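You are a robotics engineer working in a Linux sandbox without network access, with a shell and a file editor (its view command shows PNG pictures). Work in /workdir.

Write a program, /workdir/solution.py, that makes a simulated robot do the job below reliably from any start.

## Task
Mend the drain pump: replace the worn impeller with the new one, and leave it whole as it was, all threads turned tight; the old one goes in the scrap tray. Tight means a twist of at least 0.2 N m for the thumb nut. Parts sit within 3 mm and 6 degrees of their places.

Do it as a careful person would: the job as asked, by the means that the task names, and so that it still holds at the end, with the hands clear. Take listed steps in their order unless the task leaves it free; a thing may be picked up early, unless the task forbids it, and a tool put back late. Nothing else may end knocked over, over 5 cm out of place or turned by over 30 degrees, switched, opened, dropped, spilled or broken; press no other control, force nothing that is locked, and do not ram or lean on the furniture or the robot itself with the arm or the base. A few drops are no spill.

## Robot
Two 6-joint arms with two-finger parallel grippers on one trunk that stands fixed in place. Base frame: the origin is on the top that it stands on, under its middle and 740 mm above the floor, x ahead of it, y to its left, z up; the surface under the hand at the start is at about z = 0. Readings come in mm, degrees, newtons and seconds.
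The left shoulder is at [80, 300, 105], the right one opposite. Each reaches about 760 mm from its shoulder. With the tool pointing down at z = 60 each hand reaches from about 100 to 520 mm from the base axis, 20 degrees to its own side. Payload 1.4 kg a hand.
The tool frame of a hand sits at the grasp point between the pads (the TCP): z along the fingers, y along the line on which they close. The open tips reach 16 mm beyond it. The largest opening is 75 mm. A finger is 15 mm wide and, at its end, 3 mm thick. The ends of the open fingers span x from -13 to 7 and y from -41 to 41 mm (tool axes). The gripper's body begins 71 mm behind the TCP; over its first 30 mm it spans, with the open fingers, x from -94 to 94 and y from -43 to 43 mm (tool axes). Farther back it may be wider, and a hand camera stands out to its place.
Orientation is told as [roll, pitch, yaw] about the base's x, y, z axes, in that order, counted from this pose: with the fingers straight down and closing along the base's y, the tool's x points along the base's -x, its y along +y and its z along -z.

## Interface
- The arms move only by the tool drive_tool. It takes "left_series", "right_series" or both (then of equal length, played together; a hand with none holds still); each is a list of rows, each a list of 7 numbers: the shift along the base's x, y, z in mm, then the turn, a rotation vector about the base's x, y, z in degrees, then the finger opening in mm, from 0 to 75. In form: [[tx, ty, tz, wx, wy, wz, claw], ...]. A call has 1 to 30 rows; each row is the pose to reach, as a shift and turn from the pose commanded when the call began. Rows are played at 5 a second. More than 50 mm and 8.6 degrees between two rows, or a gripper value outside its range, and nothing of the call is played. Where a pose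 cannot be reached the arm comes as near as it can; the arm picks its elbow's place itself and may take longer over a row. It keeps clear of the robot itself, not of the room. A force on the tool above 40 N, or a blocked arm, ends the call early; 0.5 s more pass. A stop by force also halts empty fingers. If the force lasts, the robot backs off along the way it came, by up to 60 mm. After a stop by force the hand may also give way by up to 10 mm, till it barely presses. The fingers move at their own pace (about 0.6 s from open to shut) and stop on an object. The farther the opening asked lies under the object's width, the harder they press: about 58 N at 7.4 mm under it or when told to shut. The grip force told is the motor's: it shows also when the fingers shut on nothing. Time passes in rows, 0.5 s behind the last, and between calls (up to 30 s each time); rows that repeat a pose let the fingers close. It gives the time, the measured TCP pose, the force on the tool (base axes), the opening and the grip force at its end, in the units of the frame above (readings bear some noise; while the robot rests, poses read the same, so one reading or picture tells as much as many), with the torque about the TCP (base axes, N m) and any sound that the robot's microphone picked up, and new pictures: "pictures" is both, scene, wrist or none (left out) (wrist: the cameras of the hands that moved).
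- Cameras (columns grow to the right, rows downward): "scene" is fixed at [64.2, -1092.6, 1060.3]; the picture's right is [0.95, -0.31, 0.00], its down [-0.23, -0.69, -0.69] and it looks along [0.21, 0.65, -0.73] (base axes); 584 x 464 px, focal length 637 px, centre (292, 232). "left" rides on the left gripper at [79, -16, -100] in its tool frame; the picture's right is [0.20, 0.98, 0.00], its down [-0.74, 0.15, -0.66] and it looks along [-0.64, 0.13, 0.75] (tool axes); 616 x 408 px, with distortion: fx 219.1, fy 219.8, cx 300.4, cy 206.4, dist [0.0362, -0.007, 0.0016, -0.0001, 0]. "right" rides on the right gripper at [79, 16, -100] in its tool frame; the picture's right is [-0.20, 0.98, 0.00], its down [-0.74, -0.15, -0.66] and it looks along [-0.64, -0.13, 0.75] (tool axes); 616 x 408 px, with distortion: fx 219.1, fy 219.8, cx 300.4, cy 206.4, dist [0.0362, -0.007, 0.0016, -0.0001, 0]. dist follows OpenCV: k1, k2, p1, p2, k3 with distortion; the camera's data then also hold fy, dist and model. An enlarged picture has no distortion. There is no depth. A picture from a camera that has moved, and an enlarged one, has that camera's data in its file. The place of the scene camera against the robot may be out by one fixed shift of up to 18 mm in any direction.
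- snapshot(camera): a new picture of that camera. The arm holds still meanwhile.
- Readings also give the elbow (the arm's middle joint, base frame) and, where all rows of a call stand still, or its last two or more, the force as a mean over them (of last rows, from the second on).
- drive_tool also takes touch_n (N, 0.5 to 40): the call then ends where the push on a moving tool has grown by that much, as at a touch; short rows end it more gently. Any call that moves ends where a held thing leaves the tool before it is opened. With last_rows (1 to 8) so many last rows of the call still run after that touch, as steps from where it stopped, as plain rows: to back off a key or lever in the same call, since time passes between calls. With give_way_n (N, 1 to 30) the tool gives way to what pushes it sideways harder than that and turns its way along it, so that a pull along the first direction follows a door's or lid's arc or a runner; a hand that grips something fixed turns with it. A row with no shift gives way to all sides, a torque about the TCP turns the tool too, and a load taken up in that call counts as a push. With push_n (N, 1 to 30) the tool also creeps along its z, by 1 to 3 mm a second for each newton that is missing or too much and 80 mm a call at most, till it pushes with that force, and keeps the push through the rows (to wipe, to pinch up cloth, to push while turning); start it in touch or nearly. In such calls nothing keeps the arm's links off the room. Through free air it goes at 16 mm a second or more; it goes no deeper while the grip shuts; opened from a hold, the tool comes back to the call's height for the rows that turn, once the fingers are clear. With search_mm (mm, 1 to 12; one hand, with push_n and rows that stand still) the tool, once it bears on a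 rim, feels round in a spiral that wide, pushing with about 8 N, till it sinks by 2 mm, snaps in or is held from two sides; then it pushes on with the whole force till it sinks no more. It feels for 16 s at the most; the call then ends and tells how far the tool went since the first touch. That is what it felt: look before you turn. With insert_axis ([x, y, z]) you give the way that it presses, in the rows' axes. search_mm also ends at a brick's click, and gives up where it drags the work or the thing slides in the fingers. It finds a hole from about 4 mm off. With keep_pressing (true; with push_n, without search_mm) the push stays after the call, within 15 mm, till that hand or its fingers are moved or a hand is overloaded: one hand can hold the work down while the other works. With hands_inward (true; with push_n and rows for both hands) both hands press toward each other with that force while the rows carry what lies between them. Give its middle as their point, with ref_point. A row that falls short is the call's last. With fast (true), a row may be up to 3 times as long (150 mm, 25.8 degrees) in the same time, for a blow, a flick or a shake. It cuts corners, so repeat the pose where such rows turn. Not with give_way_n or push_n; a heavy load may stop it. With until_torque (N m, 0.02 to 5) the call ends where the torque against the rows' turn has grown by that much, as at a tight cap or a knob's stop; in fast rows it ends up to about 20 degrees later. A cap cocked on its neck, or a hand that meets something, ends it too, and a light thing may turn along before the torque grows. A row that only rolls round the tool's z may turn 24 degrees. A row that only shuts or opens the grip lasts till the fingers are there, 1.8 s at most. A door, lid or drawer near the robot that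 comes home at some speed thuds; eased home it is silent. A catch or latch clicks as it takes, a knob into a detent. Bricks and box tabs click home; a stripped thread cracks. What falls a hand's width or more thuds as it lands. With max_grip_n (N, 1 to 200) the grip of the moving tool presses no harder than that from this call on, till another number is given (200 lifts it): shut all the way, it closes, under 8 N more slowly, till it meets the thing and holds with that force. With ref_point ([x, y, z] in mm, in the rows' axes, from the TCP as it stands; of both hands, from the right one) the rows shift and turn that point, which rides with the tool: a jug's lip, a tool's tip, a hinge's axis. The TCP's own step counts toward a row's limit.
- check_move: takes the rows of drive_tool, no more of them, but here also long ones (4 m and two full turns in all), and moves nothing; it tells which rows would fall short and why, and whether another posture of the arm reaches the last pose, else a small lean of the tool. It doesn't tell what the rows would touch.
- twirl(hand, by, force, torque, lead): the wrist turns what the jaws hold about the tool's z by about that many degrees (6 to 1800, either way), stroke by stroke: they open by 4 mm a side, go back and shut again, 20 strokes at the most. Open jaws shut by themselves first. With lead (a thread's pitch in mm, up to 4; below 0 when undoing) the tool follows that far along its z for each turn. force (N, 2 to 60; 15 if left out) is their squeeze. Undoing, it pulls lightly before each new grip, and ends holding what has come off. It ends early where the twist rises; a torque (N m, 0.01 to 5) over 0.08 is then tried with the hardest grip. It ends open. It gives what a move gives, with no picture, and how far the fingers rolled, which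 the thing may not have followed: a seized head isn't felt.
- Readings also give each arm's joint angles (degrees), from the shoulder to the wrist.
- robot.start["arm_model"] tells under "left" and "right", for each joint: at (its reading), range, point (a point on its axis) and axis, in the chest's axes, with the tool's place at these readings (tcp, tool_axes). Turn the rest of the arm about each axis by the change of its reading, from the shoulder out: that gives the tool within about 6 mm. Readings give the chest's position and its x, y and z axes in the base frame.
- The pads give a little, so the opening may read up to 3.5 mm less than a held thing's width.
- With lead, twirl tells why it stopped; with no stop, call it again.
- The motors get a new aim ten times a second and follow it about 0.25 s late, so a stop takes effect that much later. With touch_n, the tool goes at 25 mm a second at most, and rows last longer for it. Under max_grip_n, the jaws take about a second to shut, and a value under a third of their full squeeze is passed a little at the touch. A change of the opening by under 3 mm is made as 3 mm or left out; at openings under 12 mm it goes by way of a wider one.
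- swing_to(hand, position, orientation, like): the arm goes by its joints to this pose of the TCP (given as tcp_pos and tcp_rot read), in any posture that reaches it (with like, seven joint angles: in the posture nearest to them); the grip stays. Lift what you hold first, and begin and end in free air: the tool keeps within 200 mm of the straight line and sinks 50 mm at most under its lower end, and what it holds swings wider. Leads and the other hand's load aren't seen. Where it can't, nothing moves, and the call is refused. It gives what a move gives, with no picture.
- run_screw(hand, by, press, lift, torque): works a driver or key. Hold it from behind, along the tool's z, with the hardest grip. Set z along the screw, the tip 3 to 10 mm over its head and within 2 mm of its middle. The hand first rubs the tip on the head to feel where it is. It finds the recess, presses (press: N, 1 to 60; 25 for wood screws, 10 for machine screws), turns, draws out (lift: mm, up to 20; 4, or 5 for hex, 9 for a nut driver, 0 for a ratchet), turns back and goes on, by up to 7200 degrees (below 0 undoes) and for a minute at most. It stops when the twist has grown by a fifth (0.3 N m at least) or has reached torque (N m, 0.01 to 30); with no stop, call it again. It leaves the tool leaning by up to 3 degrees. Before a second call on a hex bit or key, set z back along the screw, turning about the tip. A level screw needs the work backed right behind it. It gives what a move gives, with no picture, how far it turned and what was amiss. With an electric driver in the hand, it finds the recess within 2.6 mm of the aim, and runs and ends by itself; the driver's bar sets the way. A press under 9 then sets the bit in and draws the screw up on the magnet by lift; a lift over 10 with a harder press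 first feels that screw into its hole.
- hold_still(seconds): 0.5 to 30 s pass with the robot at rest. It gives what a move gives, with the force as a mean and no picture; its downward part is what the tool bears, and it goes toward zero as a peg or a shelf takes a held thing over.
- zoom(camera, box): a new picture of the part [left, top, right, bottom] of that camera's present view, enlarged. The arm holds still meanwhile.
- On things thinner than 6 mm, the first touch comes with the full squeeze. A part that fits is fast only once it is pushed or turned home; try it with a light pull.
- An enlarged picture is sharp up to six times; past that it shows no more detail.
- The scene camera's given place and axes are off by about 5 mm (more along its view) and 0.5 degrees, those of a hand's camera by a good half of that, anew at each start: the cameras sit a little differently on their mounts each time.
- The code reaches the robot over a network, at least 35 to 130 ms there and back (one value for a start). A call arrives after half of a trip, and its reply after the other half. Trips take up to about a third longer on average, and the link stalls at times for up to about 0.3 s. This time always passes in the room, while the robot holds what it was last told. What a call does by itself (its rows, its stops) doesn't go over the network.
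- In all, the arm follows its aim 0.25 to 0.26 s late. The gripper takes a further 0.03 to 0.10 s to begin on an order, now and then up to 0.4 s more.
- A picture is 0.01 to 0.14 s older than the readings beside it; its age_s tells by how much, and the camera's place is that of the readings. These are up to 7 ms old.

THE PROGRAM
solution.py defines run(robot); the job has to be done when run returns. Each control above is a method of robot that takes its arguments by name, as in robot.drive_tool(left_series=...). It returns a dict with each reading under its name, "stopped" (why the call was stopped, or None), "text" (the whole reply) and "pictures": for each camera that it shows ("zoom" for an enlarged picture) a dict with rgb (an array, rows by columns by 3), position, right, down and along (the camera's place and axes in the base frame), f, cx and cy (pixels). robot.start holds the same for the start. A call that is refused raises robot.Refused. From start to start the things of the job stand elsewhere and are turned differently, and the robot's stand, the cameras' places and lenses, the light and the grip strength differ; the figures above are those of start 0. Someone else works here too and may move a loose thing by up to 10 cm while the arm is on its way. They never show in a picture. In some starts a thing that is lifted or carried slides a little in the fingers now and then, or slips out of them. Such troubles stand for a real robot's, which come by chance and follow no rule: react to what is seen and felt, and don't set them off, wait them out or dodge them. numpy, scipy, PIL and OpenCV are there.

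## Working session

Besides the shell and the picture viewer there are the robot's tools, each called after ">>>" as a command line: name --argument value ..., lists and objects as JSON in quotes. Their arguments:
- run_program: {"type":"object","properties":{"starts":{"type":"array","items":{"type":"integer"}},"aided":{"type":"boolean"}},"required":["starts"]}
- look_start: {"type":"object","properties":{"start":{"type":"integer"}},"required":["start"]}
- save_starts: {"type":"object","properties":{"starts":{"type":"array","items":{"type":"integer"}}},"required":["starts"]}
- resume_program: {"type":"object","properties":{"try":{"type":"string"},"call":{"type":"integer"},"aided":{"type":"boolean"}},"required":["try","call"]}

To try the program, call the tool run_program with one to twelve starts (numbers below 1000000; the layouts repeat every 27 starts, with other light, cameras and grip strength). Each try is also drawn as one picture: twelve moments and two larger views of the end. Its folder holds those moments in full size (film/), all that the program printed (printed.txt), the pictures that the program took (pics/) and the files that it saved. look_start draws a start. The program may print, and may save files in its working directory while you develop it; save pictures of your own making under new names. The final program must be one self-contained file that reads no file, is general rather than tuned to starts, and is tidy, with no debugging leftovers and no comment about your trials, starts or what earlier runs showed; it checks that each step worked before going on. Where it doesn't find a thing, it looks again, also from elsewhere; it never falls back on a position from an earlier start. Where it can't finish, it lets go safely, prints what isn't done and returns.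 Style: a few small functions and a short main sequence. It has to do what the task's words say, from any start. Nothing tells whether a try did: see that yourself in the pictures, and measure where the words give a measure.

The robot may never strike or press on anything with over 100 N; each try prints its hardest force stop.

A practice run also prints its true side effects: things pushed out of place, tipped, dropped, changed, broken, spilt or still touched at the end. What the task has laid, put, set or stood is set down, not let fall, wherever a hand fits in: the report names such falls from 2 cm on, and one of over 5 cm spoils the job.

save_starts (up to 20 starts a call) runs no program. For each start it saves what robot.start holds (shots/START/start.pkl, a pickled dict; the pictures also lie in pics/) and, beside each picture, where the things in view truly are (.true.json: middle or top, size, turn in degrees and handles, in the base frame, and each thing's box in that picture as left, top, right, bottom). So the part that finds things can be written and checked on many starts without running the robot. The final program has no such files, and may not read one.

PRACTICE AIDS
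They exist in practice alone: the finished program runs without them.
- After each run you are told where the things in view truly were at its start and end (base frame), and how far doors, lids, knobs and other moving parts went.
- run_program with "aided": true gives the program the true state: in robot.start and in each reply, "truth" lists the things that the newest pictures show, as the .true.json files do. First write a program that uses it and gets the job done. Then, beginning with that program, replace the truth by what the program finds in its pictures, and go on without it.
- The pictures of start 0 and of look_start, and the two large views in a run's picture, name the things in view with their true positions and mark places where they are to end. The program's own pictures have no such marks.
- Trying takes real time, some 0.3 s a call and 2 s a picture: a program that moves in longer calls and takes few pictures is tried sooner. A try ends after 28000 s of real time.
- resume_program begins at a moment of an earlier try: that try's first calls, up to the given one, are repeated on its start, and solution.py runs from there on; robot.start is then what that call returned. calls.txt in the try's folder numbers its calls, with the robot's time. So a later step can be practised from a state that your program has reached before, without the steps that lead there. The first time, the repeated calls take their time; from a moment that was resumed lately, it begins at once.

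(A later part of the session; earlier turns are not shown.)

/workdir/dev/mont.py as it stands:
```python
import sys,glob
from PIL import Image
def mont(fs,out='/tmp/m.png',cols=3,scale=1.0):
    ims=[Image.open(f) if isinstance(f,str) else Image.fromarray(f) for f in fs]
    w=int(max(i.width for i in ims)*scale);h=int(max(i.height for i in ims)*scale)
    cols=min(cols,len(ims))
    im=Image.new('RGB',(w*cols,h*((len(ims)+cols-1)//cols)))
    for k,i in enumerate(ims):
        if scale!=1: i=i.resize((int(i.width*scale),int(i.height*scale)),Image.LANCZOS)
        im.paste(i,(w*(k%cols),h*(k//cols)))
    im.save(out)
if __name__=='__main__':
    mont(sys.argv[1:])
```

```bash
cd /workdir; cat src/60_carry* src/70_nuts* src/80_main*
```

```text
# ---------------------------------------------------------------- taking, setting down and fitting

NEAR, FAR = 4, 18  # mm that a part may be off after a small move and after a long one
HOPELESS = 250  # effort beyond which a grip is not tried


def sight(cell, hand, part, slack, base=None):
    """From one close picture, correct the pose of a part and of the one that it is on or above."""
    base = base or (cell.pump if part.carrier is cell.pump else part)
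    middle = 0.6 * part.middle + 0.4 * base.middle
    view = hand.look(middle, 1.3 * norm(part.middle - middle) + part.radius + 8 + 1.5 * slack)
    axis, ways = base.pose[:3, 2], [NUT_FLIPPED] if base in cell.nuts else yawed(-12, -6, 6, 12)
    if not cell.see(hand, view, base, slack, ways if slack > NEAR else ()):
        raise base.missing()
    if axis @ base.pose[:3, 2] < 0:
        raise Trouble(f"the {base.name} is the other way round")
    if part is not base and not any(cell.see(hand, view, part, doubt) for doubt in (2, 8)):
        raise part.missing()


def line_up(hand, look, goal, tolerance):
    """Look and move by turns until the hand stands at the pose that `goal` gives."""
    for attempt in range(10):
        look(NEAR if attempt else FAR)
        miss = apply(goal(), GRIP) - apply(hand.pose, GRIP)
        turned = norm(turn_between(hand.pose, goal()))
        note("  miss", miss, turned, hand.sag * 10)  # dev
        if max(norm(miss[:2]), abs(miss[2]) / 2, turned / 2) < tolerance * (1 + 0.15 * attempt):
            return
        hand.reach(goal())
    raise Trouble("the hand does not come to rest where it should")


def effort(hand, posts, tool, lift):
    return strain(hand, posts, tool, lift) + (joint_angles(hand.name, tool)[5] / 50) ** 2


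def plan_grip(cell, part, target):
    """The hand, and its pose in the part's frame, that best serve both to take and to deliver it."""
    options = []
    for hand, lean in itertools.product(cell.hands, (10, 18, 26, 34)):
        posts, grips = cell.posts(hand), [gripping(UP * part.grip, yaw, lean) for yaw in range(0, 360, 15)]
        taking, giving = ([effort(hand, posts, frame @ grip, part.entry + 15) for grip in grips]
                          for frame in (part.pose, target))
        stride = part.period // 15
        options += [(taking[i] + min(giving[i % stride::stride]) + (lean / 15) ** 2 + 3 * (hand is not cell.busy),
                     hand, grip) for i, grip in enumerate(grips)]
    cost, hand, grip = min(options, key=lambda option: option[0])
    note(" plan", part.name, cost, hand.name)  # dev
    if cost > HOPELESS:
        raise (cell.pump if part.carrier is cell.pump else part).missing()
    return hand, grip


def best_turn(cell, part, target):
    """Of the ways in which a held part may stand at a target, the easiest, in the target's frame."""
    hand, posts = part.carrier, cell.posts(part.carrier)
    return min(part.turns(), key=lambda way: effort(hand, posts, target @ way @ inv(part.local), part.entry + 15))


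def hover(cell, part):
    """Take a hand to where it has a good look at a part."""
    hand, grip = plan_grip(cell, part, part.pose)
    travel(cell, hand, raised(part.pose @ grip, 50), 75)
    return hand


def straddle(cell, hand, part, grip, claw):
    """Bring the open fingers down on both sides of a part."""
    above = part.height - part.grip + 10
    travel(cell, hand, raised(grip(), above + 30), claw)
    line_up(hand, lambda slack: sight(cell, hand, part, slack), lambda: raised(grip(), above), 1.3)
    hand.rise(apply(grip(), GRIP)[2] - apply(hand.pose, GRIP)[2], step=7)


def lift(cell, hand, part):
    """Raise a gripped part. One that is still fast on the pump is only pulled lightly, and left."""
    before, pull = hand.pose[2, 3], (3.5 if part in cell.nuts else 7) + 0.013 * norm(part.middle - hand.shoulder)
    support, local = part.carrier, part.local
    part.settle(part.pose, hand)
    hand.rise(pull, step=4)
    note("  lift", hand.pose[2, 3] - before)  # dev
    if support is cell.pump:
        if hand.pose[2, 3] < before + 3:
            part.carrier, part.local = support, local
            hand.rise(-pull)
            return False
        hand.rise(part.entry + 5, step=4)
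    return True


def pick(cell, hand, part, grip):
    """Grip a part with the tool at a pose in the part's frame, and lift it."""
    straddle(cell, hand, part, lambda: part.pose @ grip, part.width + 16)
    sight(cell, hand, part, 2 * NEAR)
    hand.set_claw(part.width - 5)
    if not hand.grips or abs(hand.gap - part.width) > 3.5:
        raise part.missing()
    if not lift(cell, hand, part):
        raise Trouble(f"the {part.name} does not come off")


def let_go(part, support):
    hand = part.carrier
    part.settle(part.pose, support)
    hand.set_claw(part.width + 16)
    hand.rise(part.height - part.grip + 25, step=8)


def parking_spot(cell, hand, part, space=60):
    """A pose on the bare bench near a part, with space for the hand and within its easy reach."""
    free = cell.bare.copy()
    for other in cell.standing():
        if other is not part:
            free &= distances(other.middle) > other.foot
    room = distance_transform_edt(free) * CELL - part.radius
    cost = (distances(part.middle) + 4 * (abs(distances(hand.shoulder) - 300) - 70).clip(0)
            + 3 * (space - room).clip(0) + 1000 * (room < 25))
    spot = CELLS[np.unravel_index(cost.argmin(), cost.shape)]
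    return upright(*spot, yaw_of(part.pose) + bearing(spot - hand.shoulder) - bearing(part.middle - hand.shoulder))


def check_bare(cell, hand, part, spot):
    """Make sure that nothing has come to lie where a part is to be set down. No spot is tried twice."""
    view, near = hand.overview(), distances(place_of(spot)) < part.radius + 8
    eye, solids = place_of(view.camera), hand.body() + placed(part.pose, part.model)
    open_to_view = np.zeros_like(near)
    open_to_view[near] = (first_hit(solids, eye, CELLS[near] - eye)[0] < 0) & view.shows(view.pixel(CELLS[near]))
    covered = binary_opening(open_to_view & ~view.bare_cells(), iterations=2)
    note("  covered", covered.sum(), open_to_view.sum(), near.sum())  # dev
    cell.bare &= ~covered & (distances(place_of(spot)) > 10)
    if covered.any():
        raise Trouble(f"something lies where the {part.name} was to go")


def put_down(cell, part, support, target):
    """Lower a held part onto the pose that `target` gives, until it stands, and let it go."""
    hand, way = part.carrier, best_turn(cell, part, target())
    travel(cell, hand, raised(target() @ way @ inv(part.local), 50))
    if support:
        sight(cell, hand, support, FAR)
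    else:
        check_bare(cell, hand, part, target())
    if cell.see(hand, hand.look(part.middle, part.radius + 20), part, 2 * NEAR):
        hand.reach(raised(target() @ way @ inv(part.local), 16))
    held_up = hand.lower(24 + part.pose[2, 3] - target()[2, 3])
    if held_up < 5:
        raise Trouble(f"the {part.name} found nothing to stand on")
    hand.rise(held_up - 2)
    let_go(part, support)
    sight(cell, hand, part, 2 * NEAR)


def tumble(cell, nut):
    """Take a nut that has fallen over and set it down upright, or else on its side and facing the hand."""
    options, leans = [], (-36, 0, 36)
    yaws = bearing(nut.pose[:3, 2]) + np.arange(0, 360, 180 if tilt_of(nut.pose) < 135 else 30)
    for hand in cell.hands:
        posts, spot = cell.posts(hand), apply(parking_spot(cell, hand, nut, 120), UP * nut.grip)
        picks, drops = ([(tool, effort(hand, posts, tool, 20)) for tool in tools] for tools in (
            [gripping(nut.middle, yaw, lean) for yaw in yaws for lean in leans],
            [gripping(spot, yaw, lean) for yaw in range(0, 360, 20) for lean in leans]))
        for (take_at, taking), (drop_at, dropping) in itertools.product(picks, drops):
            end = drop_at @ inv(take_at) @ nut.pose
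            facing = end[:2, 2] @ (spot - hand.shoulder)[:2] / norm((spot - hand.shoulder)[:2])
            if abs(wrapped(tilt_of(end), 90)) < 27 and tilt_of(end) < 135:
                left_to_do = (120 + 30 * facing) * (tilt_of(end) > 45)
                options.append((taking + dropping + left_to_do, hand, inv(nut.pose) @ take_at, end))
    cost, hand, grip, end = min(options, key=lambda option: option[0])
    note(" tumble", cost, hand.name, tilt_of(nut.pose), tilt_of(end), joint_angles(hand.name, nut.pose @ grip), place_of(end))  # dev
    if cost > 150 + HOPELESS:
        raise nut.missing()
    pick(cell, hand, nut, grip)
    put_down(cell, nut, None, lambda: end)


def take(cell, part, target):
    for _ in range(4):
        if tilt_of(part.pose) < 45:
            hand, grip = plan_grip(cell, part, target)
            return pick(cell, hand, part, grip)
        tumble(cell, part)
    raise Trouble(f"the {part.name} does not stand up")


def insert(cell, hand, part, nudge):
    """Line a held part up over its seat and lower it until it is held up; tells how high it is then."""
    def goal():
        return cell.pump.pose @ raised(part.seat, part.entry + 4) @ nudge @ inv(part.local)

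    def look(slack):
        sight(cell, hand, part, slack, cell.pump)
        sight(cell, hand, part, 2)

    line_up(hand, look, goal, 0.6)
    note("  lined", true_rel(cell, part))  # dev
    held_up = hand.lower(part.entry + 20)
    look(NEAR)
    note("  inserted", held_up, true_rel(cell, part))  # dev
    hand.rise(held_up - 2)
    return cell.over_seat(part)


def put_on_pump(cell, part, rests_at):
    """Thread a held part onto its studs or shaft, until it is at most `rests_at` over its seat."""
    hand = part.carrier
    part.seat = part.seat @ best_turn(cell, part, cell.pump.pose @ part.seat)
    travel(cell, hand, cell.pump.pose @ raised(part.seat, part.entry + 29) @ inv(part.local))
    for x, y in ((0, 0), (1.4, 0), (-1.4, 0), (0, 1.4), (0, -1.4)):
        height = insert(cell, hand, part, upright(x, y, 0, 50 * (x + y) / part.radius))
        if height < rests_at:
            let_go(part, cell.pump)
            sight(cell, hand, part, NEAR)
            note("  released", true_rel(cell, part))  # dev
            return
        hand.rise(part.entry + 10 - height, step=4)
    raise Trouble(f"the {part.name} does not go home")


# ---------------------------------------------------------------- turning the nuts

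PITCH, THREAD = 1.0, 6.0  # mm a turn; height over the seat at which a nut leaves its thread
OPEN, LIGHT, FIRM = 38.0, 22.5, 10.0  # finger openings asked for at a nut
PINCH, PAD_RATE = 23.0, 7.8  # N of the light grip, which slips on a seated nut; N per mm of the opening
TWIST = 0.38  # N m, beyond the joints' friction


def plan_strokes(cell, nut):
    """The hand, its lean and the yaws (in the pump's frame) between which it best turns a nut."""
    options = []
    for hand, lean in itertools.product(cell.hands, (10, 15, 20, 25)):
        posts = cell.posts(hand)
        yaws = bearing(nut.middle - hand.shoulder) - yaw_of(cell.pump.pose) + np.arange(-110, 111, 10)
        strains = [strain(hand, posts, cell.pump.pose @ gripping(apply(nut.seat, UP * nut.grip), yaw, lean), 12)
                   for yaw in yaws]
        options += [(max(strains[i - 1:j + 2]) + 500 / (j - i) + (lean / 10) ** 2, hand, lean, yaws[i], yaws[j])
                    for i, j in itertools.combinations(range(1, len(yaws) - 1), 2) if j - i >= 6]
    note(" strokes", [round(float(v)) if not isinstance(v, Hand) else v.name for v in min(options, key=lambda option: option[0])])  # dev
    return min(options, key=lambda option: option[0])[1:]


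class Strokes:
    """A hand at a nut that turns it stroke by stroke; `way` is 1 to undo it and -1 to do it up."""

    def __init__(self, cell, nut, way):
        self.cell, self.nut, self.way, self.offset = cell, nut, way, np.zeros(3)
        self.hand, self.lean, *ends = plan_strokes(cell, nut)
        self.start, self.sweep = ends[way < 0], ends[1] - ends[0]
        self.lead, self.friction = PITCH * self.sweep / 360, []
        straddle(cell, self.hand, nut, lambda: self.grip(self.sweep / 2), OPEN)
        self.go_back(self.sweep / 2, gain=0.9)
        for _ in range(3):
            if norm(self.miss) > 1.5:
                self.go_back(self.sweep / 2, gain=0.7)
        self.hand.set_claw(LIGHT)
        self.light = LIGHT + np.clip((self.hand.read("gripper_force") - PINCH) / PAD_RATE, -1.3, 1.3)
        self.hand.set_claw(OPEN)

    @property
    def height(self):
        return self.cell.over_seat(self.nut)

    def grip(self, angle, press=0.0):
        """The tool's pose on the nut, so many degrees into a stroke."""
        point = place_of(self.nut.local) + UP * (self.nut.grip + self.way * PITCH * angle / 360 - press)
        return pose(self.offset) @ self.cell.pump.pose @ gripping(point, self.start + self.way * angle, self.lean)

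    def twist(self):
        return -self.way * self.hand.read("ft_torque")[2]

    def way_forth(self, press):
        return [self.grip(a, press) for a in (*np.linspace(0, self.sweep, 1 + int(np.ceil(self.sweep / 20))), self.sweep)]

    def way_back(self, angle):
        """Back to the start of the stroke and a little beyond, so that the joints' friction is taken up."""
        return [self.grip(a) for a in (angle, *np.linspace(angle, -10, 2 + int(angle / 20))[1:], 0)]

    def go_back(self, angle, gain=0.4):
        self.hand.play(self.way_back(angle), OPEN, swing=21)
        self.correct(gain)

    def correct(self, gain=0.4):
        """See where the nut is now, and centre the next stroke on it."""
        sight(self.cell, self.hand, self.nut, NEAR)
        self.miss = apply(self.grip(0), GRIP) - self.offset - apply(self.hand.pose, GRIP)
        self.offset = self.offset + gain * self.miss
        self.friction.append(self.twist())
        note("  stroke", self.height, self.miss, self.twist(), true('drain pump motor'), true_of(self.nut, self.nut.pose), int(time.time() - DEV['t0']))  # dev

    def quick(self, tighter=0.0, press=0.0):
        forth, back = self.way_forth(press), self.way_back(self.sweep)
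        claws = [OPEN] + [self.light - tighter] * len(forth) + [OPEN] * len(back)
        self.hand.play([self.grip(0)] + forth + back, claws, swing=21)
        self.correct()

    def draw_off(self):
        """A stroke with a light pull; tells whether the nut has come off."""
        self.hand.play([self.grip(0)] * 2, [OPEN, self.light])
        self.hand.play(self.way_forth(-2), swing=21)
        if lift(self.cell, self.hand, self.nut):
            return True
        self.go_back(self.sweep)
        return False

    def creep(self, angles, claw, limit, press=0.0):
        """Turn in steps until the twist has grown to a limit; gives the last angle and the twist."""
        self.hand.set_claw(claw)
        for angle in angles:
            self.hand.play([self.grip(angle, press)] * 2, swing=21)
            twist = self.twist() - np.median(self.friction)
            note("   creep", angle, twist, turn_between(self.hand.aim, self.hand.pose)[2], self.hand.read("force"), self.hand.gap)  # dev
            if twist > limit:
                break
        return angle, twist

    def careful(self):
        """A stroke that stops where the nut meets its seat and then tightens; tells whether it is tight."""
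        before = self.cell.pump.pose
        angle, twist = self.creep(np.arange(20, self.sweep, 20), self.light, 0.13)
        if twist > 0.13:
            angle, twist = self.creep(angle + np.arange(0, 25, 2), FIRM, TWIST, press=8)
            self.hand.play([self.grip(angle - 2)])
        self.hand.set_claw(OPEN)
        self.go_back(angle)
        pump_slides = abs(turn_between(before, self.cell.pump.pose)[2]) > 4
        return twist > (0.7 * TWIST if pump_slides else TWIST)


def unscrew(cell, nut):
    """Turn a nut up its thread until the hand has it."""
    strokes = Strokes(cell, nut, 1)
    first = strokes.height
    for turned in np.arange(0, 3600, strokes.sweep):
        stuck = turned > 350 and strokes.height < first + 0.5
        if strokes.height < THREAD - 1.6 and turned < 2400:
            strokes.quick(tighter=stuck * turned / 250)
        elif strokes.draw_off():
            return
    raise Trouble("a thumb nut does not come undone")


def screw_tight(cell, nut):
    strokes = Strokes(cell, nut, -1)
    seated_by = 360 * (strokes.height + 1) / PITCH
    for turned in np.arange(0, 4500, strokes.sweep):
        if strokes.height > 1.1 + strokes.lead and turned < seated_by:
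            strokes.quick(press=2 * (strokes.height > THREAD - 1))
        elif strokes.careful():
            strokes.hand.rise(30, step=8)
            return
    raise Trouble("a thumb nut does not get tight")


# ---------------------------------------------------------------- the job

TRIES = 10


def study(cell, part):
    """See from close by how a part of the pump is turned, so that it can be put back that way."""
    hand = hover(cell, part)
    view = hand.look(cell.pump.middle, 110)
    if not cell.see(hand, view, cell.pump, FAR, yawed(120, 240) if part is cell.cover else ()):
        raise cell.pump.missing()
    if part is cell.worn:
        if not cell.see(hand, view, part, NEAR, yawed(10, 20, 30, 40, 50)):
            raise part.missing()
        cell.new.seat = part.seat = upright(z=PLATE_TOP, yaw=yaw_of(part.local))


def park(cell, part):
    """Take a part off the pump and stand it on the bench."""
    if part.carrier is cell.pump and part in cell.nuts:
        unscrew(cell, part)
    elif part.carrier is cell.pump:
        take(cell, part, parking_spot(cell, cell.busy, part))
    if part.carrier in cell.hands:
        spot = parking_spot(cell, part.carrier, part)
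        put_down(cell, part, None, lambda: spot)


def scrap(cell, part):
    """Lay a part in the tray, or see that it still lies there."""
    def floor():
        return raised(cell.tray.pose, 4)

    if part.carrier is cell.tray:
        sight(cell, hover(cell, part), cell.tray, FAR)
        return sight(cell, cell.busy, part, FAR)
    if part.carrier not in cell.hands:
        take(cell, part, floor())
    put_down(cell, part, cell.tray, floor)


def mount(cell, part):
    """Put a part on the pump, and do it up if it is a nut."""
    rests_at = THREAD + 2.5 if part in cell.nuts else 3
    if part.carrier not in cell.hands and (part.carrier is not cell.pump or cell.over_seat(part) > rests_at):
        take(cell, part, cell.pump.pose @ part.seat)
    if part.carrier in cell.hands:
        put_on_pump(cell, part, rests_at)
    if cell.over_seat(part) > rests_at:
        raise Trouble(f"the {part.name} has not gone home")
    if part in cell.nuts:
        screw_tight(cell, part)
    part.local = part.seat


def back_on_pump(cell, part):
    """Whether a part that has gone missing over the pump sits on its studs or its shaft."""
    if part.seat is None or norm((part.middle - cell.pump.middle)[:2]) > 100:
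        return False
    part.carrier, part.local = cell.pump, raised(part.seat, THREAD / 2)
    with contextlib.suppress(Trouble):
        sight(cell, cell.busy, part, FAR)
    return part.known


def back_off(cell):
    """After trouble: let go of whatever is not carried, and rise."""
    hand = cell.busy
    for part in cell.held(hand):
        if not hand.grips:
            part.settle(part.pose, None)
        part.lost = not hand.grips
    if not cell.held(hand):
        hand.set_claw(np.clip(hand.gap + 12, 45, 75))
    with contextlib.suppress(Trouble):
        hand.rise(45, step=48)
    hand.sync()


def persist(cell, step, part):
    """Do a step; after trouble, back off, find out where things are and try again."""
    for attempt in range(TRIES):
        try:
            if attempt:
                back_off(cell)
            for other in cell.parts:
                if other.lost and not back_on_pump(cell, other):
                    find(cell, other)
            save_cell(cell)  # dev
            note("STEP", step.__name__, part.name, "call", DEV['calls'], int(time.time() - DEV['t0']))  # dev
            return step(cell, part)
        except Trouble as trouble:
            note("TROUBLE", trouble)  # dev
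            reason = trouble
    raise reason


def empty_hand(cell):
    """After giving up: stand whatever is still carried on the bench."""
    for _ in range(TRIES):
        with contextlib.suppress(Trouble):
            back_off(cell)
            for part in cell.held(cell.busy):
                park(cell, part)
            return


def plan(cell):
    return ([(study, cell.cover)] + [(park, nut) for nut in cell.nuts]
            + [(park, cell.cover), (study, cell.worn), (scrap, cell.worn), (mount, cell.new), (mount, cell.cover)]
            + [(mount, nut) for nut in cell.nuts] + [(scrap, cell.worn)])


def run(robot):
    cell = Cell(robot)
    steps = plan(cell)
    try:
        survey(cell)
        while steps:
            persist(cell, *steps[0])
            del steps[0]
    except Trouble as trouble:
        print(f"Gave up: {trouble}. Not done:", ", ".join(f"{step.__name__} the {part.name}" for step, part in steps))
        empty_hand(cell)
    with contextlib.suppress(Trouble):
        retire(cell)
    note("DONE", DEV['calls'], int(time.time() - DEV['t0']))  # dev
```

```bash
cd /workdir; grep -n "STEP" runs/037_start104/log.txt | head -12; awk '/STEP study worn/{p=1} p{print} /TROUBLE/{if(p) exit}' runs/037_start104/log.txt | grep -v '^ *(left\|right) ' | cut -c1-230 | head -150
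```

```text
41:STEP study cover call 36 176
47:STEP park thumb nut call 39 183
204:STEP park thumb nut call 134 471
330:STEP park thumb nut call 209 696
431:STEP park cover call 270 887
468:STEP study worn impeller call 295 936
474:STEP scrap worn impeller call 297 941
512:STEP mount new impeller call 321 991
655:STEP mount new impeller call 412 1127
786:STEP mount new impeller call 495 1247
952:STEP mount new impeller call 599 1395
1088:STEP mount new impeller call 685 1518
STEP study worn impeller call 295 936
 plan worn impeller 3.36 right
 travel right level 100 [ 379.  -119.9  142.9] [29.5 20.8 72.9 75.8 90.2 -1.1]
    . 296 525.3 r 12 [ 374.  -123.7  148.7] lag [-1.9 -2.  -2.6] F [-0.1  1.  -1.2] T [ 3 -4 -3] gap 74.5 0.0  
   see 91 pump 0.89 [ 381.  -121.4    1.8] [   0.1    0.4 -134.9] (378, -124, 51, -137, 0)
   see 91 worn impeller 0.81 [ 380.7 -121.8   73.4] [   0.5    0.3 -104.9] (378, -124, 82, -137, 0)
STEP scrap worn impeller call 297 941
 plan worn impeller 4.43 right
 travel right level 90 [ 380.5 -121.9  137.4] [30.2 13.3 84.5 65.8 81.  28.8]
    . 298 529.5 r 12 [ 374.1 -122.1  144.2] lag [-1.7 -0.2 -1.1] F [4.1 2.  1.8] T [0 9 4] gap 34.7 0.0  
   see 92 pump 0.92 [ 378.6 -121.4    1.9] [   0.3   -0.1 -134.8] (378, -124, 51, -137, 0)
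   see 92 worn impeller 0.69 [ 378.6 -121.4   73.7] [  -0.    -0.1 -105.2] (378, -124, 82, -137, 0)
  miss [ -0.2   0.7 -28.6] 0.46 [ 0.1 -3.4  2.6  0.7 -0.5  2.2]
    . 300 533.0 r 7 [ 373.6 -120.1  117.3] lag [-0.3  1.2  1.7] F [-1.4 -3.2  0.3] T [-8  7  7] gap 34.7 0.1  
   see 93 pump 0.86 [ 378.2 -120.7    1.2] [   0.1   -0.  -134.7] (378, -124, 51, -137, 0)
   see 93 worn impeller 0.72 [ 377.9 -120.8   71.4] [   0.3   -0.1 -104.6] (378, -124, 82, -137, 0)
  miss [-0.5 -0.7 -4. ] 0.58 [-0.7 -2.9  4.5 -0.7 -1.7  1.9]
    . 302 535.4 r 7 [ 373.2 -121.3  114.8] lag [ 0.1 -0.6  1.5] F [ 1.4 -0.7  1.9] T [-7  5  3] gap 34.7 0.1  
   see 94 pump 0.85 [ 377.9 -120.5    1.7] [   0.1   -0.  -134.6] (378, -124, 51, -137, 0)
   see 94 worn impeller 0.71 [ 377.8 -120.7   71.9] [   0.8    0.  -109.2] (378, -124, 82, -137, 0)
  miss [-0.5  0.7 -1. ] 4.46 [-0.5 -1.2  4.6 -1.1 -0.8  1.5]
    . 304 538.0 r 7 [ 372.1 -118.8  113.5] lag [-0.6  1.4 -0.3] F [ 0.4 -0.3  1.1] T [-4  3  7] gap 34.7 0.0  
   see 95 pump 0.84 [ 377.5 -120.3    1.5] [   0.    -0.1 -134.7] (378, -124, 51, -137, 0)
   see 95 worn impeller 0.72 [ 377.5 -120.5   71.7] [   0.8    0.  -109.9] (378, -124, 82, -137, 0)
  miss [ 0.4 -1.2  0.1] 0.48 [-2.1 -2.1  5.3 -1.9 -0.1 -1.9]
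    . 306 539.5 r 2 [ 371.5 -119.9  101.2] lag [-1.2  0.3 -0.7] F [ 0.6 -0.4  1.2] T [-8  1  2] gap 34.7 0.1  
   see 96 pump 0.88 [ 377.4 -121.1    1.7] [  -0.    -0.1 -134.8] (378, -124, 51, -137, 0)
   see 96 worn impeller 0.71 [ 377.6 -121.3   71.8] [   0.3   -0.2 -104.7] (378, -124, 82, -137, 0)
    . 308 542.0 r 1 [ 372.8 -120.5  101.5] lag [ 0.1 -0.3 -0.4] F [0. 1. 4.] T [-1  2  1] gap 16.8 36.6  
    . 309 543.2 r 3 [ 372.  -119.7  110.5] lag [-0.7  0.5 -3.1] F [-3.4 -3.3 -3.7] T [ 1 -8  2] gap 16.8 36.1  
  lift 9.0
    . 310 545.0 r 6 [ 372.  -121.1  131.1] lag [-0.7 -0.9 -2.5] F [-6.2 -3.  -4.4] T [ -6 -10  -1] gap 16.8 35.9  
 travel right level 160 [335.9 147.2  70.1] [ 57.2  56.7  31.2  73.6  98.3 -20.6]
    . 311 549.5 r 19 [336.9 142.3  81.5] lag [1.8 0.  3.6] F [-1.6 -2.9 -1.1] T [ 2  2 -1] gap 16.8 36.3  
   see 97 scrap tray 0.77 [331.9 155.2   3. ] [  0.6  -1.3 -16.7] (330, 144, 14, -109, 0)
   see 98 worn impeller 0.72 [338.4 150.1  51.5] [  1.6   0.6 -15.6] (338, 141, 60, -53, 1)
    . 314 553.5 r 7 [330.1 146.2  45.9] lag [ 0.6 -2.  -7.2] F [-3.4 -6.9 -2.4] T [ 2 -6  5] gap 16.8 35.7  
    . 315 554.2 r 1 [329.6 148.4  46.5] lag [ 0.1  0.2 -3.6] F [5.7 7.9 1.1] T [-4 -4  2] gap 16.8 35.6  
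    . 316 555.0 r 1 [329.1 148.6  44.3] lag [-0.4  0.4 -2.8] F [4.4 6.6 2.2] T [-11   2   3] gap 16.8 36.4  
    . 317 555.8 r 1 [329.6 148.6  43.3] lag [ 0.1  0.4 -0.8] F [ 6.8 12.5  2.3] T [-13  -3   0] gap 16.8 35.7  
    . 318 556.6 r 1 [327.4 147.1  45.7] lag [-2.1 -1.1 -2.8] F [-3.6 -7.4 -3.6] T [ 0 -2  7] gap 16.8 35.8  
    . 319 557.6 r 1 [327.4 147.4  46.1] lag [-2.1 -0.8 -2.4] F [1.9 2.8 0.7] T [-3 -1  1] gap 33.6 0.2  
    . 320 559.0 r 4 [328.2 148.4  82.3] lag [-1.3  0.2  6.8] F [ -5.8 -10.7  -2.5] T [ 3 -6  3] gap 33.6 0.0  
   see 99 worn impeller 0.7 [330.6 152.6   7. ] [ 1.1 -0.8 -5. ] (330, 143, 16, -54, 0)
STEP mount new impeller call 321 991
 plan new impeller 6.38 right
 travel right level 90 [251.1 -27.3  63.9] [ 54.8  11.8 102.8  53.3  90.3   0.2]
    . 322 563.1 r 10 [250.1 -31.5  71.2] lag [ 1.2 -1.1 -1.1] F [1.7 3.1 2. ] T [-3  4  5] gap 33.6 0.0  
   see 100 new impeller 0.87 [247.7 -12.2   1. ] [-0.3  0.3 -2.1] (245, -20, 12, 56, 0)
  miss [ -4.6  16.2 -27.8] 4.54 [-1.3 -7.   4.7 -2.6  0.8 -0.3]
    . 324 565.7 r 7 [247.  -15.5  46.7] lag [ 1.1 -0.5  3.2] F [ 1.1 -0.9  1.6] T [-8 -4  5] gap 33.6 0.1  
   see 101 new impeller 0.81 [245.1 -10.6   1. ] [-0.5  0.7 -1.5] (245, -20, 12, 56, 0)
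  miss [-3.5  2.  -3.2] 1.21 [-0.2 -2.1  2.9 -1.2  0.8  1.9]
    . 326 567.9 r 7 [243.6 -13.4  45.2] lag [-0.1  0.   1.6] F [0.6 0.9 1.1] T [-6  0  2] gap 33.6 0.0  
   see 102 new impeller 0.87 [244.9 -10.6   1.3] [-0.5  0.9 -1.3] (245, -20, 12, 56, 0)
  miss [-0.   0.  -1.3] 0.47 [-0.3  0.2  2.5 -1.3  0.7  2.1]
    . 328 569.1 r 2 [242.4 -13.5  30. ] lag [-1.3 -0.1 -0.3] F [ 1.1 -1.   1.8] T [-12   0   5] gap 33.6 0.0  
   see 103 new impeller 0.83 [244.9 -10.8   1.4] [-0.7  1.2 -1.2] (245, -20, 12, 56, 0)
    . 330 571.2 r 1 [242.5 -13.   30.1] lag [-1.2  0.4 -0.2] F [ 0.4 -2.4  1.5] T [ 2 -1  0] gap 17.1 36.6  
    . 331 572.4 r 3 [241.5 -14.   38.5] lag [-2.2 -0.6 -3.4] F [-1.4 -4.2 -2.5] T [ 1 -5  2] gap 17.1 35.6  
  lift 8.4
 travel right level 150 [ 377.3 -119.8  135.8] [29.3 20.2 75.4 74.2 87.2 14.4]
    . 332 576.1 r 15 [ 372.5 -120.4  143.5] lag [-1.3  0.3 -0.8] F [3.3 1.2 3.6] T [-3  7  2] gap 17.1 35.9  
   see 104 pump 0.91 [ 380.3 -122.2    1.4] [   0.1    0.3 -135. ] (378, -124, 51, -137, 0)
   see 104 new impeller 0.87 [ 372.4 -121.   114.7] [ -0.3   0.  -45.2] (371, -122, 126, 12, 1)
   see 105 new impeller 0.86 [ 372.4 -120.9  114.8] [  0.5  -0.6 -45.4] (371, -122, 126, 12, 1)
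  miss [  7.8  -1.5 -24.5] 0.66 [-0.3  0.2  2.5 -1.3  0.7  2.1]
    . 335 579.3 r 7 [ 379.5 -121.2  119. ] lag [-0.8  0.8 -0.1] F [-1.1  0.   2.6] T [-4 -1 -2] gap 17.1 36.2  
   see 106 pump 0.89 [ 379.  -120.5    0.3] [  -0.2    0.1 -134.7] (378, -124, 51, -137, 0)
   see 106 new impeller 0.94 [ 379.2 -121.4   90.3] [  0.4  -0.1 -45.1] (378, -124, 102, 12, 0)
   see 107 new impeller 0.96 [ 379.  -120.9   90.2] [  0.5  -0.2 -45. ] (378, -124, 102, 12, 0)
  miss [ 0.2 -0.  -0.9] 0.63 [-0.8  0.1  2.5 -2.  -0.5  0.9]
  lined seen [-0.1  0.  19.9] [ 0.4 -0.4 -0.3] true (378, -124, 102, 12, 0) pump (378, -124, 51, -137, 0)
    . 338 580.6 r 1 [ 379.4 -120.8  116.5] lag [-0.9  1.2  0.4] F [ 1.2 -0.3  3.4] T [-2  5  5] gap 17.1 36.1  
    . 339 581.4 r 1 [ 379.7 -120.6  114.3] lag [-0.6  1.4  1.2] F [ 0.9 -0.3  1.1] T [-5  2 -2] gap 17.1 35.9  
    . 340 582.1 r 1 [ 379.1 -120.7  112.3] lag [-1.2  1.3  2.2] F [0.7 0.  3.1] T [-8  3 -1] gap 17.1 36.1  
    . 341 582.9 r 1 [ 379.  -120.6  112. ] lag [-1.3  1.4  4.9] F [7.2 1.9 6.6] T [ 1 12  4] gap 17.1 35.8  
    . 342 583.7 r 1 [ 378.9 -120.8  111.7] lag [-1.4  1.2  7.6] F [3.8 1.  7.3] T [-10  11  -2] gap 17.1 35.8  
   see 108 pump 0.88 [ 378.9 -120.4    0.6] [  -0.1    0.2 -134.6] (378, -124, 51, -137, 0)
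   see 108 new impeller 0.95 [ 378.5 -120.8   83.3] [  1.   -0.3 -45. ] (378, -124, 95, 12, 0)
   see 109 new impeller 0.96 [ 378.6 -120.8   83.1] [  1.   -0.3 -45. ] (378, -124, 95, 12, 0)
  inserted 7.7 seen [-0.1 -0.2 12.5] [ 0.8 -0.4 -0.4] true (378, -124, 95, 12, 0) pump (378, -124, 51, -137, 0)
    . 345 585.0 r 1 [ 378.6 -120.7  112.2] lag [-1.7  1.3  2.4] F [-3.7 -3.4 -2.4] T [ 5 -5  5] gap 17.1 36.3  
    . 346 586.4 r 4 [ 379.2 -120.2  120.3] lag [-1.1  1.8 -1.5] F [-4.3 -2.7 -2.5] T [ 2 -6  1] gap 17.1 36.1  
   see 110 pump 0.94 [ 378.8 -120.     0.8] [  -0.1    0.2 -134.6] (378, -124, 51, -137, 0)
   see 110 new impeller 0.93 [ 378.6 -119.8   92. ] [  0.5  -0.1 -45. ] (378, -124, 103, 12, 0)
   see 111 new impeller 0.96 [ 378.8 -119.8   91.6] [  0.4  -0.1 -45. ] (378, -123, 103, 12, 0)
  miss [ 1.  -1.3 -1.9] 2.66 [-0.8  0.1  2.5 -2.  -0.5  0.9]
    . 349 589.8 r 7 [ 380.8 -120.8  116.3] lag [ 0.5  0.8 -2.1] F [0.4 0.2 0.6] T [-5 -1  6] gap 17.1 36.0  
   see 112 pump 0.89 [ 378.6 -119.8    0.8] [  -0.2    0.2 -134.6] (378, -124, 51, -137, 0)
   see 112 new impeller 0.94 [ 379.9 -121.3   87.9] [ -0.2  -0.  -42.2] (379, -125, 99, 15, 1)
   see 113 new impeller 0.96 [ 379.9 -121.3   87.7] [ -0.2  -0.  -42.2] (379, -125, 99, 15, 1)
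  miss [-0.4 -0.   2.1] 0.44 [-2.  -2.7  3.  -1.3  0.8  0.9]
    . 352 592.3 r 7 [ 380.9 -120.8  118. ] lag [ 0.5  0.1 -0.3] F [ 0.2 -0.3  1.2] T [-5  1  4] gap 17.1 35.9  
   see 114 pump 0.89 [ 378.8 -119.8    0.8] [  -0.1    0.3 -134.6] (378, -124, 51, -137, 0)
   see 114 new impeller 0.94 [ 380.1 -120.6   89.8] [  0.4   0.3 -42.5] (380, -125, 101, 15, 1)
   see 115 new impeller 0.96 [ 380.2 -120.6   89.6] [  0.4   0.2 -42.4] (380, -125, 101, 15, 1)
  miss [-0.6 -0.5  0.3] 0.19 [-1.3 -3.   2.9 -0.5 -0.1  0.3]
    . 355 594.8 r 7 [ 379.6 -121.2  116.8] lag [-0.7  0.1 -1.5] F [-0.3 -0.9  1.1] T [-5  0  3] gap 17.1 35.6  
   see 116 pump 0.88 [ 378.9 -119.7    0.7] [  -0.2    0.2 -134.6] (378, -124, 51, -137, 0)
   see 116 new impeller 0.94 [ 379.1 -121.4   88.3] [  0.    0.2 -42.3] (378, -125, 100, 15, 1)
   see 117 new impeller 0.95 [ 379.1 -121.4   88.1] [ -0.    0.3 -42.3] (378, -125, 99, 15, 1)
  miss [0.6 0.2 1.6] 0.3 [-2.  -4.   1.9 -0.4  0.7 -0.1]
  lined seen [ 1.1 -0.7 17.4] [-0.3  0.1  2.4] true (378, -125, 99, 15, 1) pump (378, -124, 51, -137, 0)
    . 358 596.1 r 1 [ 379.4 -121.2  116.8] lag [-0.9  0.1  1.5] F [0.9 0.4 1.3] T [-5  0  5] gap 17.1 36.2  
    . 359 596.9 r 1 [ 379.6 -120.6  112.9] lag [-0.7  0.7  0.6] F [3.7 1.1 1.5] T [-6  2  3] gap 17.1 36.3  
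    . 360 597.7 r 1 [ 379.5 -120.2  112. ] lag [-0.8  1.1  2.7] F [3.6 1.8 3.9] T [-2  9  1] gap 17.1 36.3  
    . 361 598.5 r 1 [ 379.4 -120.6  112. ] lag [-0.9  0.7  5.7] F [3.9 1.3 6. ] T [-6  7  2] gap 17.1 36.3  
   see 118 pump 0.88 [ 379.2 -120.     0.6] [  -0.1    0.3 -134.7] (378, -124, 51, -137, 0)
   see 118 new impeller 0.95 [ 378.7 -120.5   83.3] [  0.5   0.2 -42.3] (378, -124, 95, 15, 1)
   see 119 new impeller 0.96 [ 378.7 -120.6   83.1] [  0.5   0.2 -42.3] (378, -124, 95, 15, 1)
  inserted 7.2 seen [-0.  -0.3 12.5] [0.2 0.1 2.4] true (378, -124, 95, 15, 1) pump (378, -124, 51, -137, 0)
    . 364 599.8 r 1 [ 378.8 -120.8  112.9] lag [-1.5  0.5  1.4] F [-4.1 -1.9 -2.7] T [-4 -9  4] gap 17.1 36.6  
    . 365 601.0 r 3 [ 378.4 -120.4  123.6] lag [-1.9  0.9  0.5] F [-5.6 -3.9 -3.7] T [ 0 -5  5] gap 17.1 35.9  
   see 120 pump 0.92 [ 378.7 -119.9    1.2] [  -0.1    0.2 -134.6] (378, -124, 51, -137, 0)
   see 120 new impeller 0.93 [ 377.7 -120.6   95.5] [  0.5   0.3 -42.4] (377, -124, 106, 15, 1)
   see 121 new impeller 0.96 [ 377.8 -120.6   95.3] [  0.4   0.3 -42.4] (377, -124, 106, 15, 1)
  miss [-0.   1.1 -5.1] 4.57 [-2.  -4.   1.9 -0.4  0.7 -0.1]
    . 368 604.3 r 7 [ 379.  -119.2  120.5] lag [ 0.7 -0.2  2. ] F [-0.6 -0.4  1.1] T [-8  2  6] gap 17.1 36.2  
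   see 122 pump 0.88 [ 378.8 -119.8    0.4] [  -0.2    0.2 -134.6] (378, -124, 51, -137, 0)
   see 122 new impeller 0.94 [ 378.6 -119.4   91.9] [  0.7   0.  -47.1] (378, -123, 103, 10, 0)
   see 123 new impeller 0.95 [ 378.7 -119.4   91.7] [  0.6   0.  -47.1] (378, -123, 103, 10, 0)
  miss [-0.8  0.2 -2.3] 0.51 [-1.4 -1.3  1.3  1.1  0.8 -0.6]
    . 371 606.8 r 7 [ 378.2 -118.8  117.5] lag [-0.1  0.2 -0.7] F [-2.9 -3.1 -0.7] T [-4  0  6] gap 17.1 35.6  
   see 124 pump 0.88 [ 378.6 -119.9    0.6] [  -0.2    0.2 -134.6] (378, -124, 51, -137, 0)
   see 124 new impeller 0.94 [ 377.5 -119.1   89. ] [  0.2   0.2 -47. ] (377, -123, 100, 10, 1)
   see 125 new impeller 0.95 [ 377.6 -119.1   88.8] [  0.2   0.2 -47. ] (377, -123, 100, 10, 1)
  miss [ 0.1 -0.3  0.8] 0.04 [-1.3 -1.2  0.   2.3  0.1 -0.9]
  lined seen [-1.7  0.1 18.2] [-0.   0.  -2.4] true (377, -123, 100, 10, 1) pump (378, -124, 51, -137, 0)
    . 374 608.1 r 1 [ 378.1 -118.8  117.5] lag [-0.2  0.2  2.3] F [0.2 0.2 1.8] T [-9  0  2] gap 17.1 35.8  
    . 375 608.9 r 1 [ 378.4 -119.2  114.9] lag [ 0.1 -0.2  2.7] F [0.3 0.1 1.8] T [-5  1 -3] gap 17.1 36.1  
    . 376 609.7 r 1 [ 378.6 -118.5  114. ] lag [0.3 0.5 4.8] F [1.2 0.7 2.7] T [-3  1  2] gap 17.1 36.2  
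    . 377 610.4 r 1 [ 378.6 -118.3  113.9] lag [0.3 0.7 7.7] F [5.1 1.6 7.3] T [-6 10 -2] gap 17.1 36.4  
   see 126 pump 0.89 [ 378.7 -119.8    0.6] [  -0.2    0.2 -134.6] (378, -124, 51, -137, 0)
   see 126 new impeller 0.94 [ 378.1 -118.5   85.7] [  0.3   0.2 -47. ] (378, -122, 97, 10, 0)
   see 127 new impeller 0.95 [ 378.2 -118.5   85.5] [  0.4   0.2 -47. ] (378, -122, 97, 10, 0)
  inserted 8.4 seen [-1.6  0.9 14.9] [ 0.1 -0.  -2.4] true (378, -122, 97, 10, 0) pump (378, -124, 51, -137, 0)
    . 380 611.8 r 1 [ 376.9 -119.4  115.2] lag [-1.4 -0.4  2.6] F [ 1.5 -0.1 -0.3] T [-9  0 -2] gap 17.1 36.1  
    . 381 613.0 r 3 [ 376.4 -119.8  118.1] lag [-1.9 -0.8 -3.3] F [-2.7 -2.1 -2.4] T [-4  0 -1] gap 17.1 36.0  
   see 128 pump 0.93 [ 378.6 -119.7    1.2] [  -0.2    0.3 -134.6] (378, -124, 51, -137, 0)
   see 128 new impeller 0.93 [ 375.6 -119.9   90. ] [ -0.2   0.3 -47. ] (375, -124, 101, 10, 1)
   see 129 new impeller 0.96 [ 375.9 -119.9   89.7] [ -0.4   0.4 -46.9] (375, -123, 101, 10, 1)
  miss [3.4 0.8 0.6] 4.65 [-1.3 -1.2  0.   2.3  0.1 -0.9]
    . 384 616.3 r 7 [ 379.8 -120.4  119.7] lag [ 0.  -1.1  1.1] F [ 0.9 -0.9  0.9] T [-7  1  5] gap 17.1 36.4  
   see 130 pump 0.89 [ 379.  -119.9    0.7] [  -0.1    0.2 -134.6] (378, -124, 51, -137, 0)
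   see 130 new impeller 0.94 [ 379.  -120.6   91.4] [  0.2   0.1 -42.1] (378, -124, 103, 15, 1)
   see 131 new impeller 0.95 [ 379.1 -120.5   91.3] [  0.1   0.1 -42.1] (378, -124, 103, 15, 1)
  miss [ 0.8  1.3 -1.5] 0.22 [-0.7 -1.   1.4  0.1  0.6  1.2]
    . 387 618.8 r 7 [ 380.5 -118.7  118.9] lag [-0.   0.4  0.7] F [4.1 0.3 2.1] T [-9  0 10] gap 17.1 36.1  
   see 132 pump 0.89 [ 379.  -119.6    0.8] [  -0.2    0.2 -134.6] (378, -124, 51, -137, 0)
```

```bash
cd /workdir; cat dev/devtools.py dev/show.py
```

```text
# ---- dev tools
import pickle, time
from PIL import Image
np.set_printoptions(precision=1, suppress=True, linewidth=220)
DEV = dict(n=0, view=None, truth=[], t0=time.time(), calls=0)
def note(*x):
    with open('log.txt', 'a') as f:
        print(*[round(float(v), 2) if isinstance(v, (float, np.floating)) else v for v in x], file=f)
def mark(view, points, agree):
    if DEV['view'] is not view:
        DEV['view'] = view; DEV['n'] += 1; DEV['im'] = view.rgb.copy()
    for u, g in zip(view.pixel(points), agree):
        cv2.circle(DEV['im'], (int(round(u[0])), int(round(u[1]))), 1, (0, 255, 0) if g else (255, 0, 255), -1)
    Image.fromarray(DEV['im']).save('fit%03d.jpg' % DEV['n'], quality=80)
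def seen_truth(reply):
    DEV['truth'] = reply.get('truth', []); DEV['calls'] += 1
def true(*names):
    return [(*[int(v) for v in x['centre']], int(x['yaw']), x['tilt']) for x in DEV['truth'] if x['name'] in names]
def true_of(part, frame):
    t = true({'pump': 'drain pump motor', 'cover': 'pump cover'}.get(part.name, part.name))
    return min(t, key=lambda x: norm(np.array(x[:2]) - place_of(frame)[:2])) if t else ''
def trace(h, n, options):
    DEV['calls'] += 1
    extra = ' | '.join(l for l in h.reply['text'].split('\n') if not l.startswith(('clock', 'left_', 'right_', 'chest', 'right joints allow', 'left joints allow', 'stops so far')))
    note('    .' if not extra.strip() else '  !!', DEV['calls'], h.reply['clock'], h.name[0], n, h.read('tcp_pos'), 'lag', place_of(h.pose) - place_of(h.aim), 'F', h.read('force'), 'T', (h.read('ft_torque') * 100).astype(int), 'gap', h.gap, float(h.read('gripper_force')), options or '', extra)
def euler(T): return Rotation.from_matrix(T[:3, :3]).as_euler('xyz', degrees=True)
def save_cell(cell, name=None):
    cams = cell.hands + [cell.scene]; robot = cams[0].robot
    keep = [(c, dict(c.__dict__)) for c in cams]
    for c in cams:
        c.robot = None
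        if hasattr(c, 'reply'): c.reply = {k: v for k, v in c.reply.items() if k not in ('pictures', 'arm_model')}
    def plain(o):
        d = dict(o.__dict__)
        for k in ('model', 'rough', 'lens', 'robot'): d.pop(k, None)
        if 'carrier' in d: d['carrier'] = None if o.carrier is None else (cell.parts + cell.hands).index(o.carrier)
        return d
    data = dict(parts=[plain(p) for p in cell.parts], cams=[plain(c) for c in cams], lens=[dict(c.lens.__dict__, rgb=None, looks=None) for c in cams],
                busy=cell.hands.index(cell.busy), bare=np.packbits(cell.bare), clutter=cell.clutter)
    for c, d in keep: c.__dict__.update(d)
    pickle.dump(data, open(name or 'cell%04d.pkl' % DEV['calls'], 'wb'))
def load_cell(robot, path):
    data = pickle.load(open(path, 'rb'))
    class Fake: pass
    fake = Fake(); fake.start = pickle.load(open('/workdir/shots/0/start.pkl', 'rb'))
    cell = Cell(fake)
    for p, d in zip(cell.parts, data['parts']):
        p.local, p.seat, p.lost = d['local'], d['seat'], d['lost']; p.carrier = None if d['carrier'] is None else (cell.parts + cell.hands)[d['carrier']]
    for c, d, l in zip(cell.hands + [cell.scene], data['cams'], data['lens']):
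        c.__dict__.update(d); c.robot = robot; c.lens.__dict__.update(l)
    cell.busy = cell.hands[data['busy']]; cell.clutter = data['clutter']
    cell.bare = np.unpackbits(data['bare'])[:cell.bare.size].reshape(cell.bare.shape).astype(bool)
    return cell
def true_rel(cell, part):
    rel = inv(cell.pump.pose @ part.seat) @ part.pose
    t, p = true_of(part, part.pose), true('drain pump motor')
    out = 'seen %s %s' % (place_of(rel), euler(rel))
    if t and p:
        P = upright(*p[0][:2], 0, p[0][3] * 0 + [x['yaw'] for x in DEV['truth'] if x['name'] == 'drain pump motor'][0])
        out += ' true %s pump %s' % (t, p[0])
    return out
def resume(robot, path, first):
    cell = load_cell(robot, path)
    for step, part in plan(cell)[first:]:
        persist(cell, step, part)
    retire(cell)
    note("DONE")
# show.py run name name ... : montage of pics / fits
import sys,glob; sys.path.insert(0,'/workdir/dev')
from mont import mont
from PIL import Image
import numpy as np
run=sys.argv[1]; ims=[]
for n in sys.argv[2:]:
    if n.startswith('@'): run=n[1:]; continue
    f=glob.glob('/workdir/runs/%s/%s*'%(run,n if n.startswith(('fit','film')) else 'pics/'+n)); f=[x for x in f if x.endswith(('png','jpg'))][0]
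    im=Image.open(f).convert('RGB'); ims.append(np.array(im.resize((560,int(560*im.size[1]/im.size[0])))))
h=max(i.shape[0] for i in ims); ims=[np.pad(i,((0,h-i.shape[0]),(0,0),(0,0))) for i in ims]
mont(ims,cols=min(3,len(ims)))
```

```bash
cd /workdir; python3 dev/show.py 037_start104 fit091 fit092 fit094 fit096 fit098 fit099; ls runs/037_start104/pics | sed -n 1,5p; ls runs/037_start104/pics | grep -E '^(29[5-9]|30[0-9])'
```

```text
000_left.json
000_left.png
000_right.json
000_right.png
000_scene.json
307_zoom.json
307_zoom.png
309_zoom.json
309_zoom.png
```

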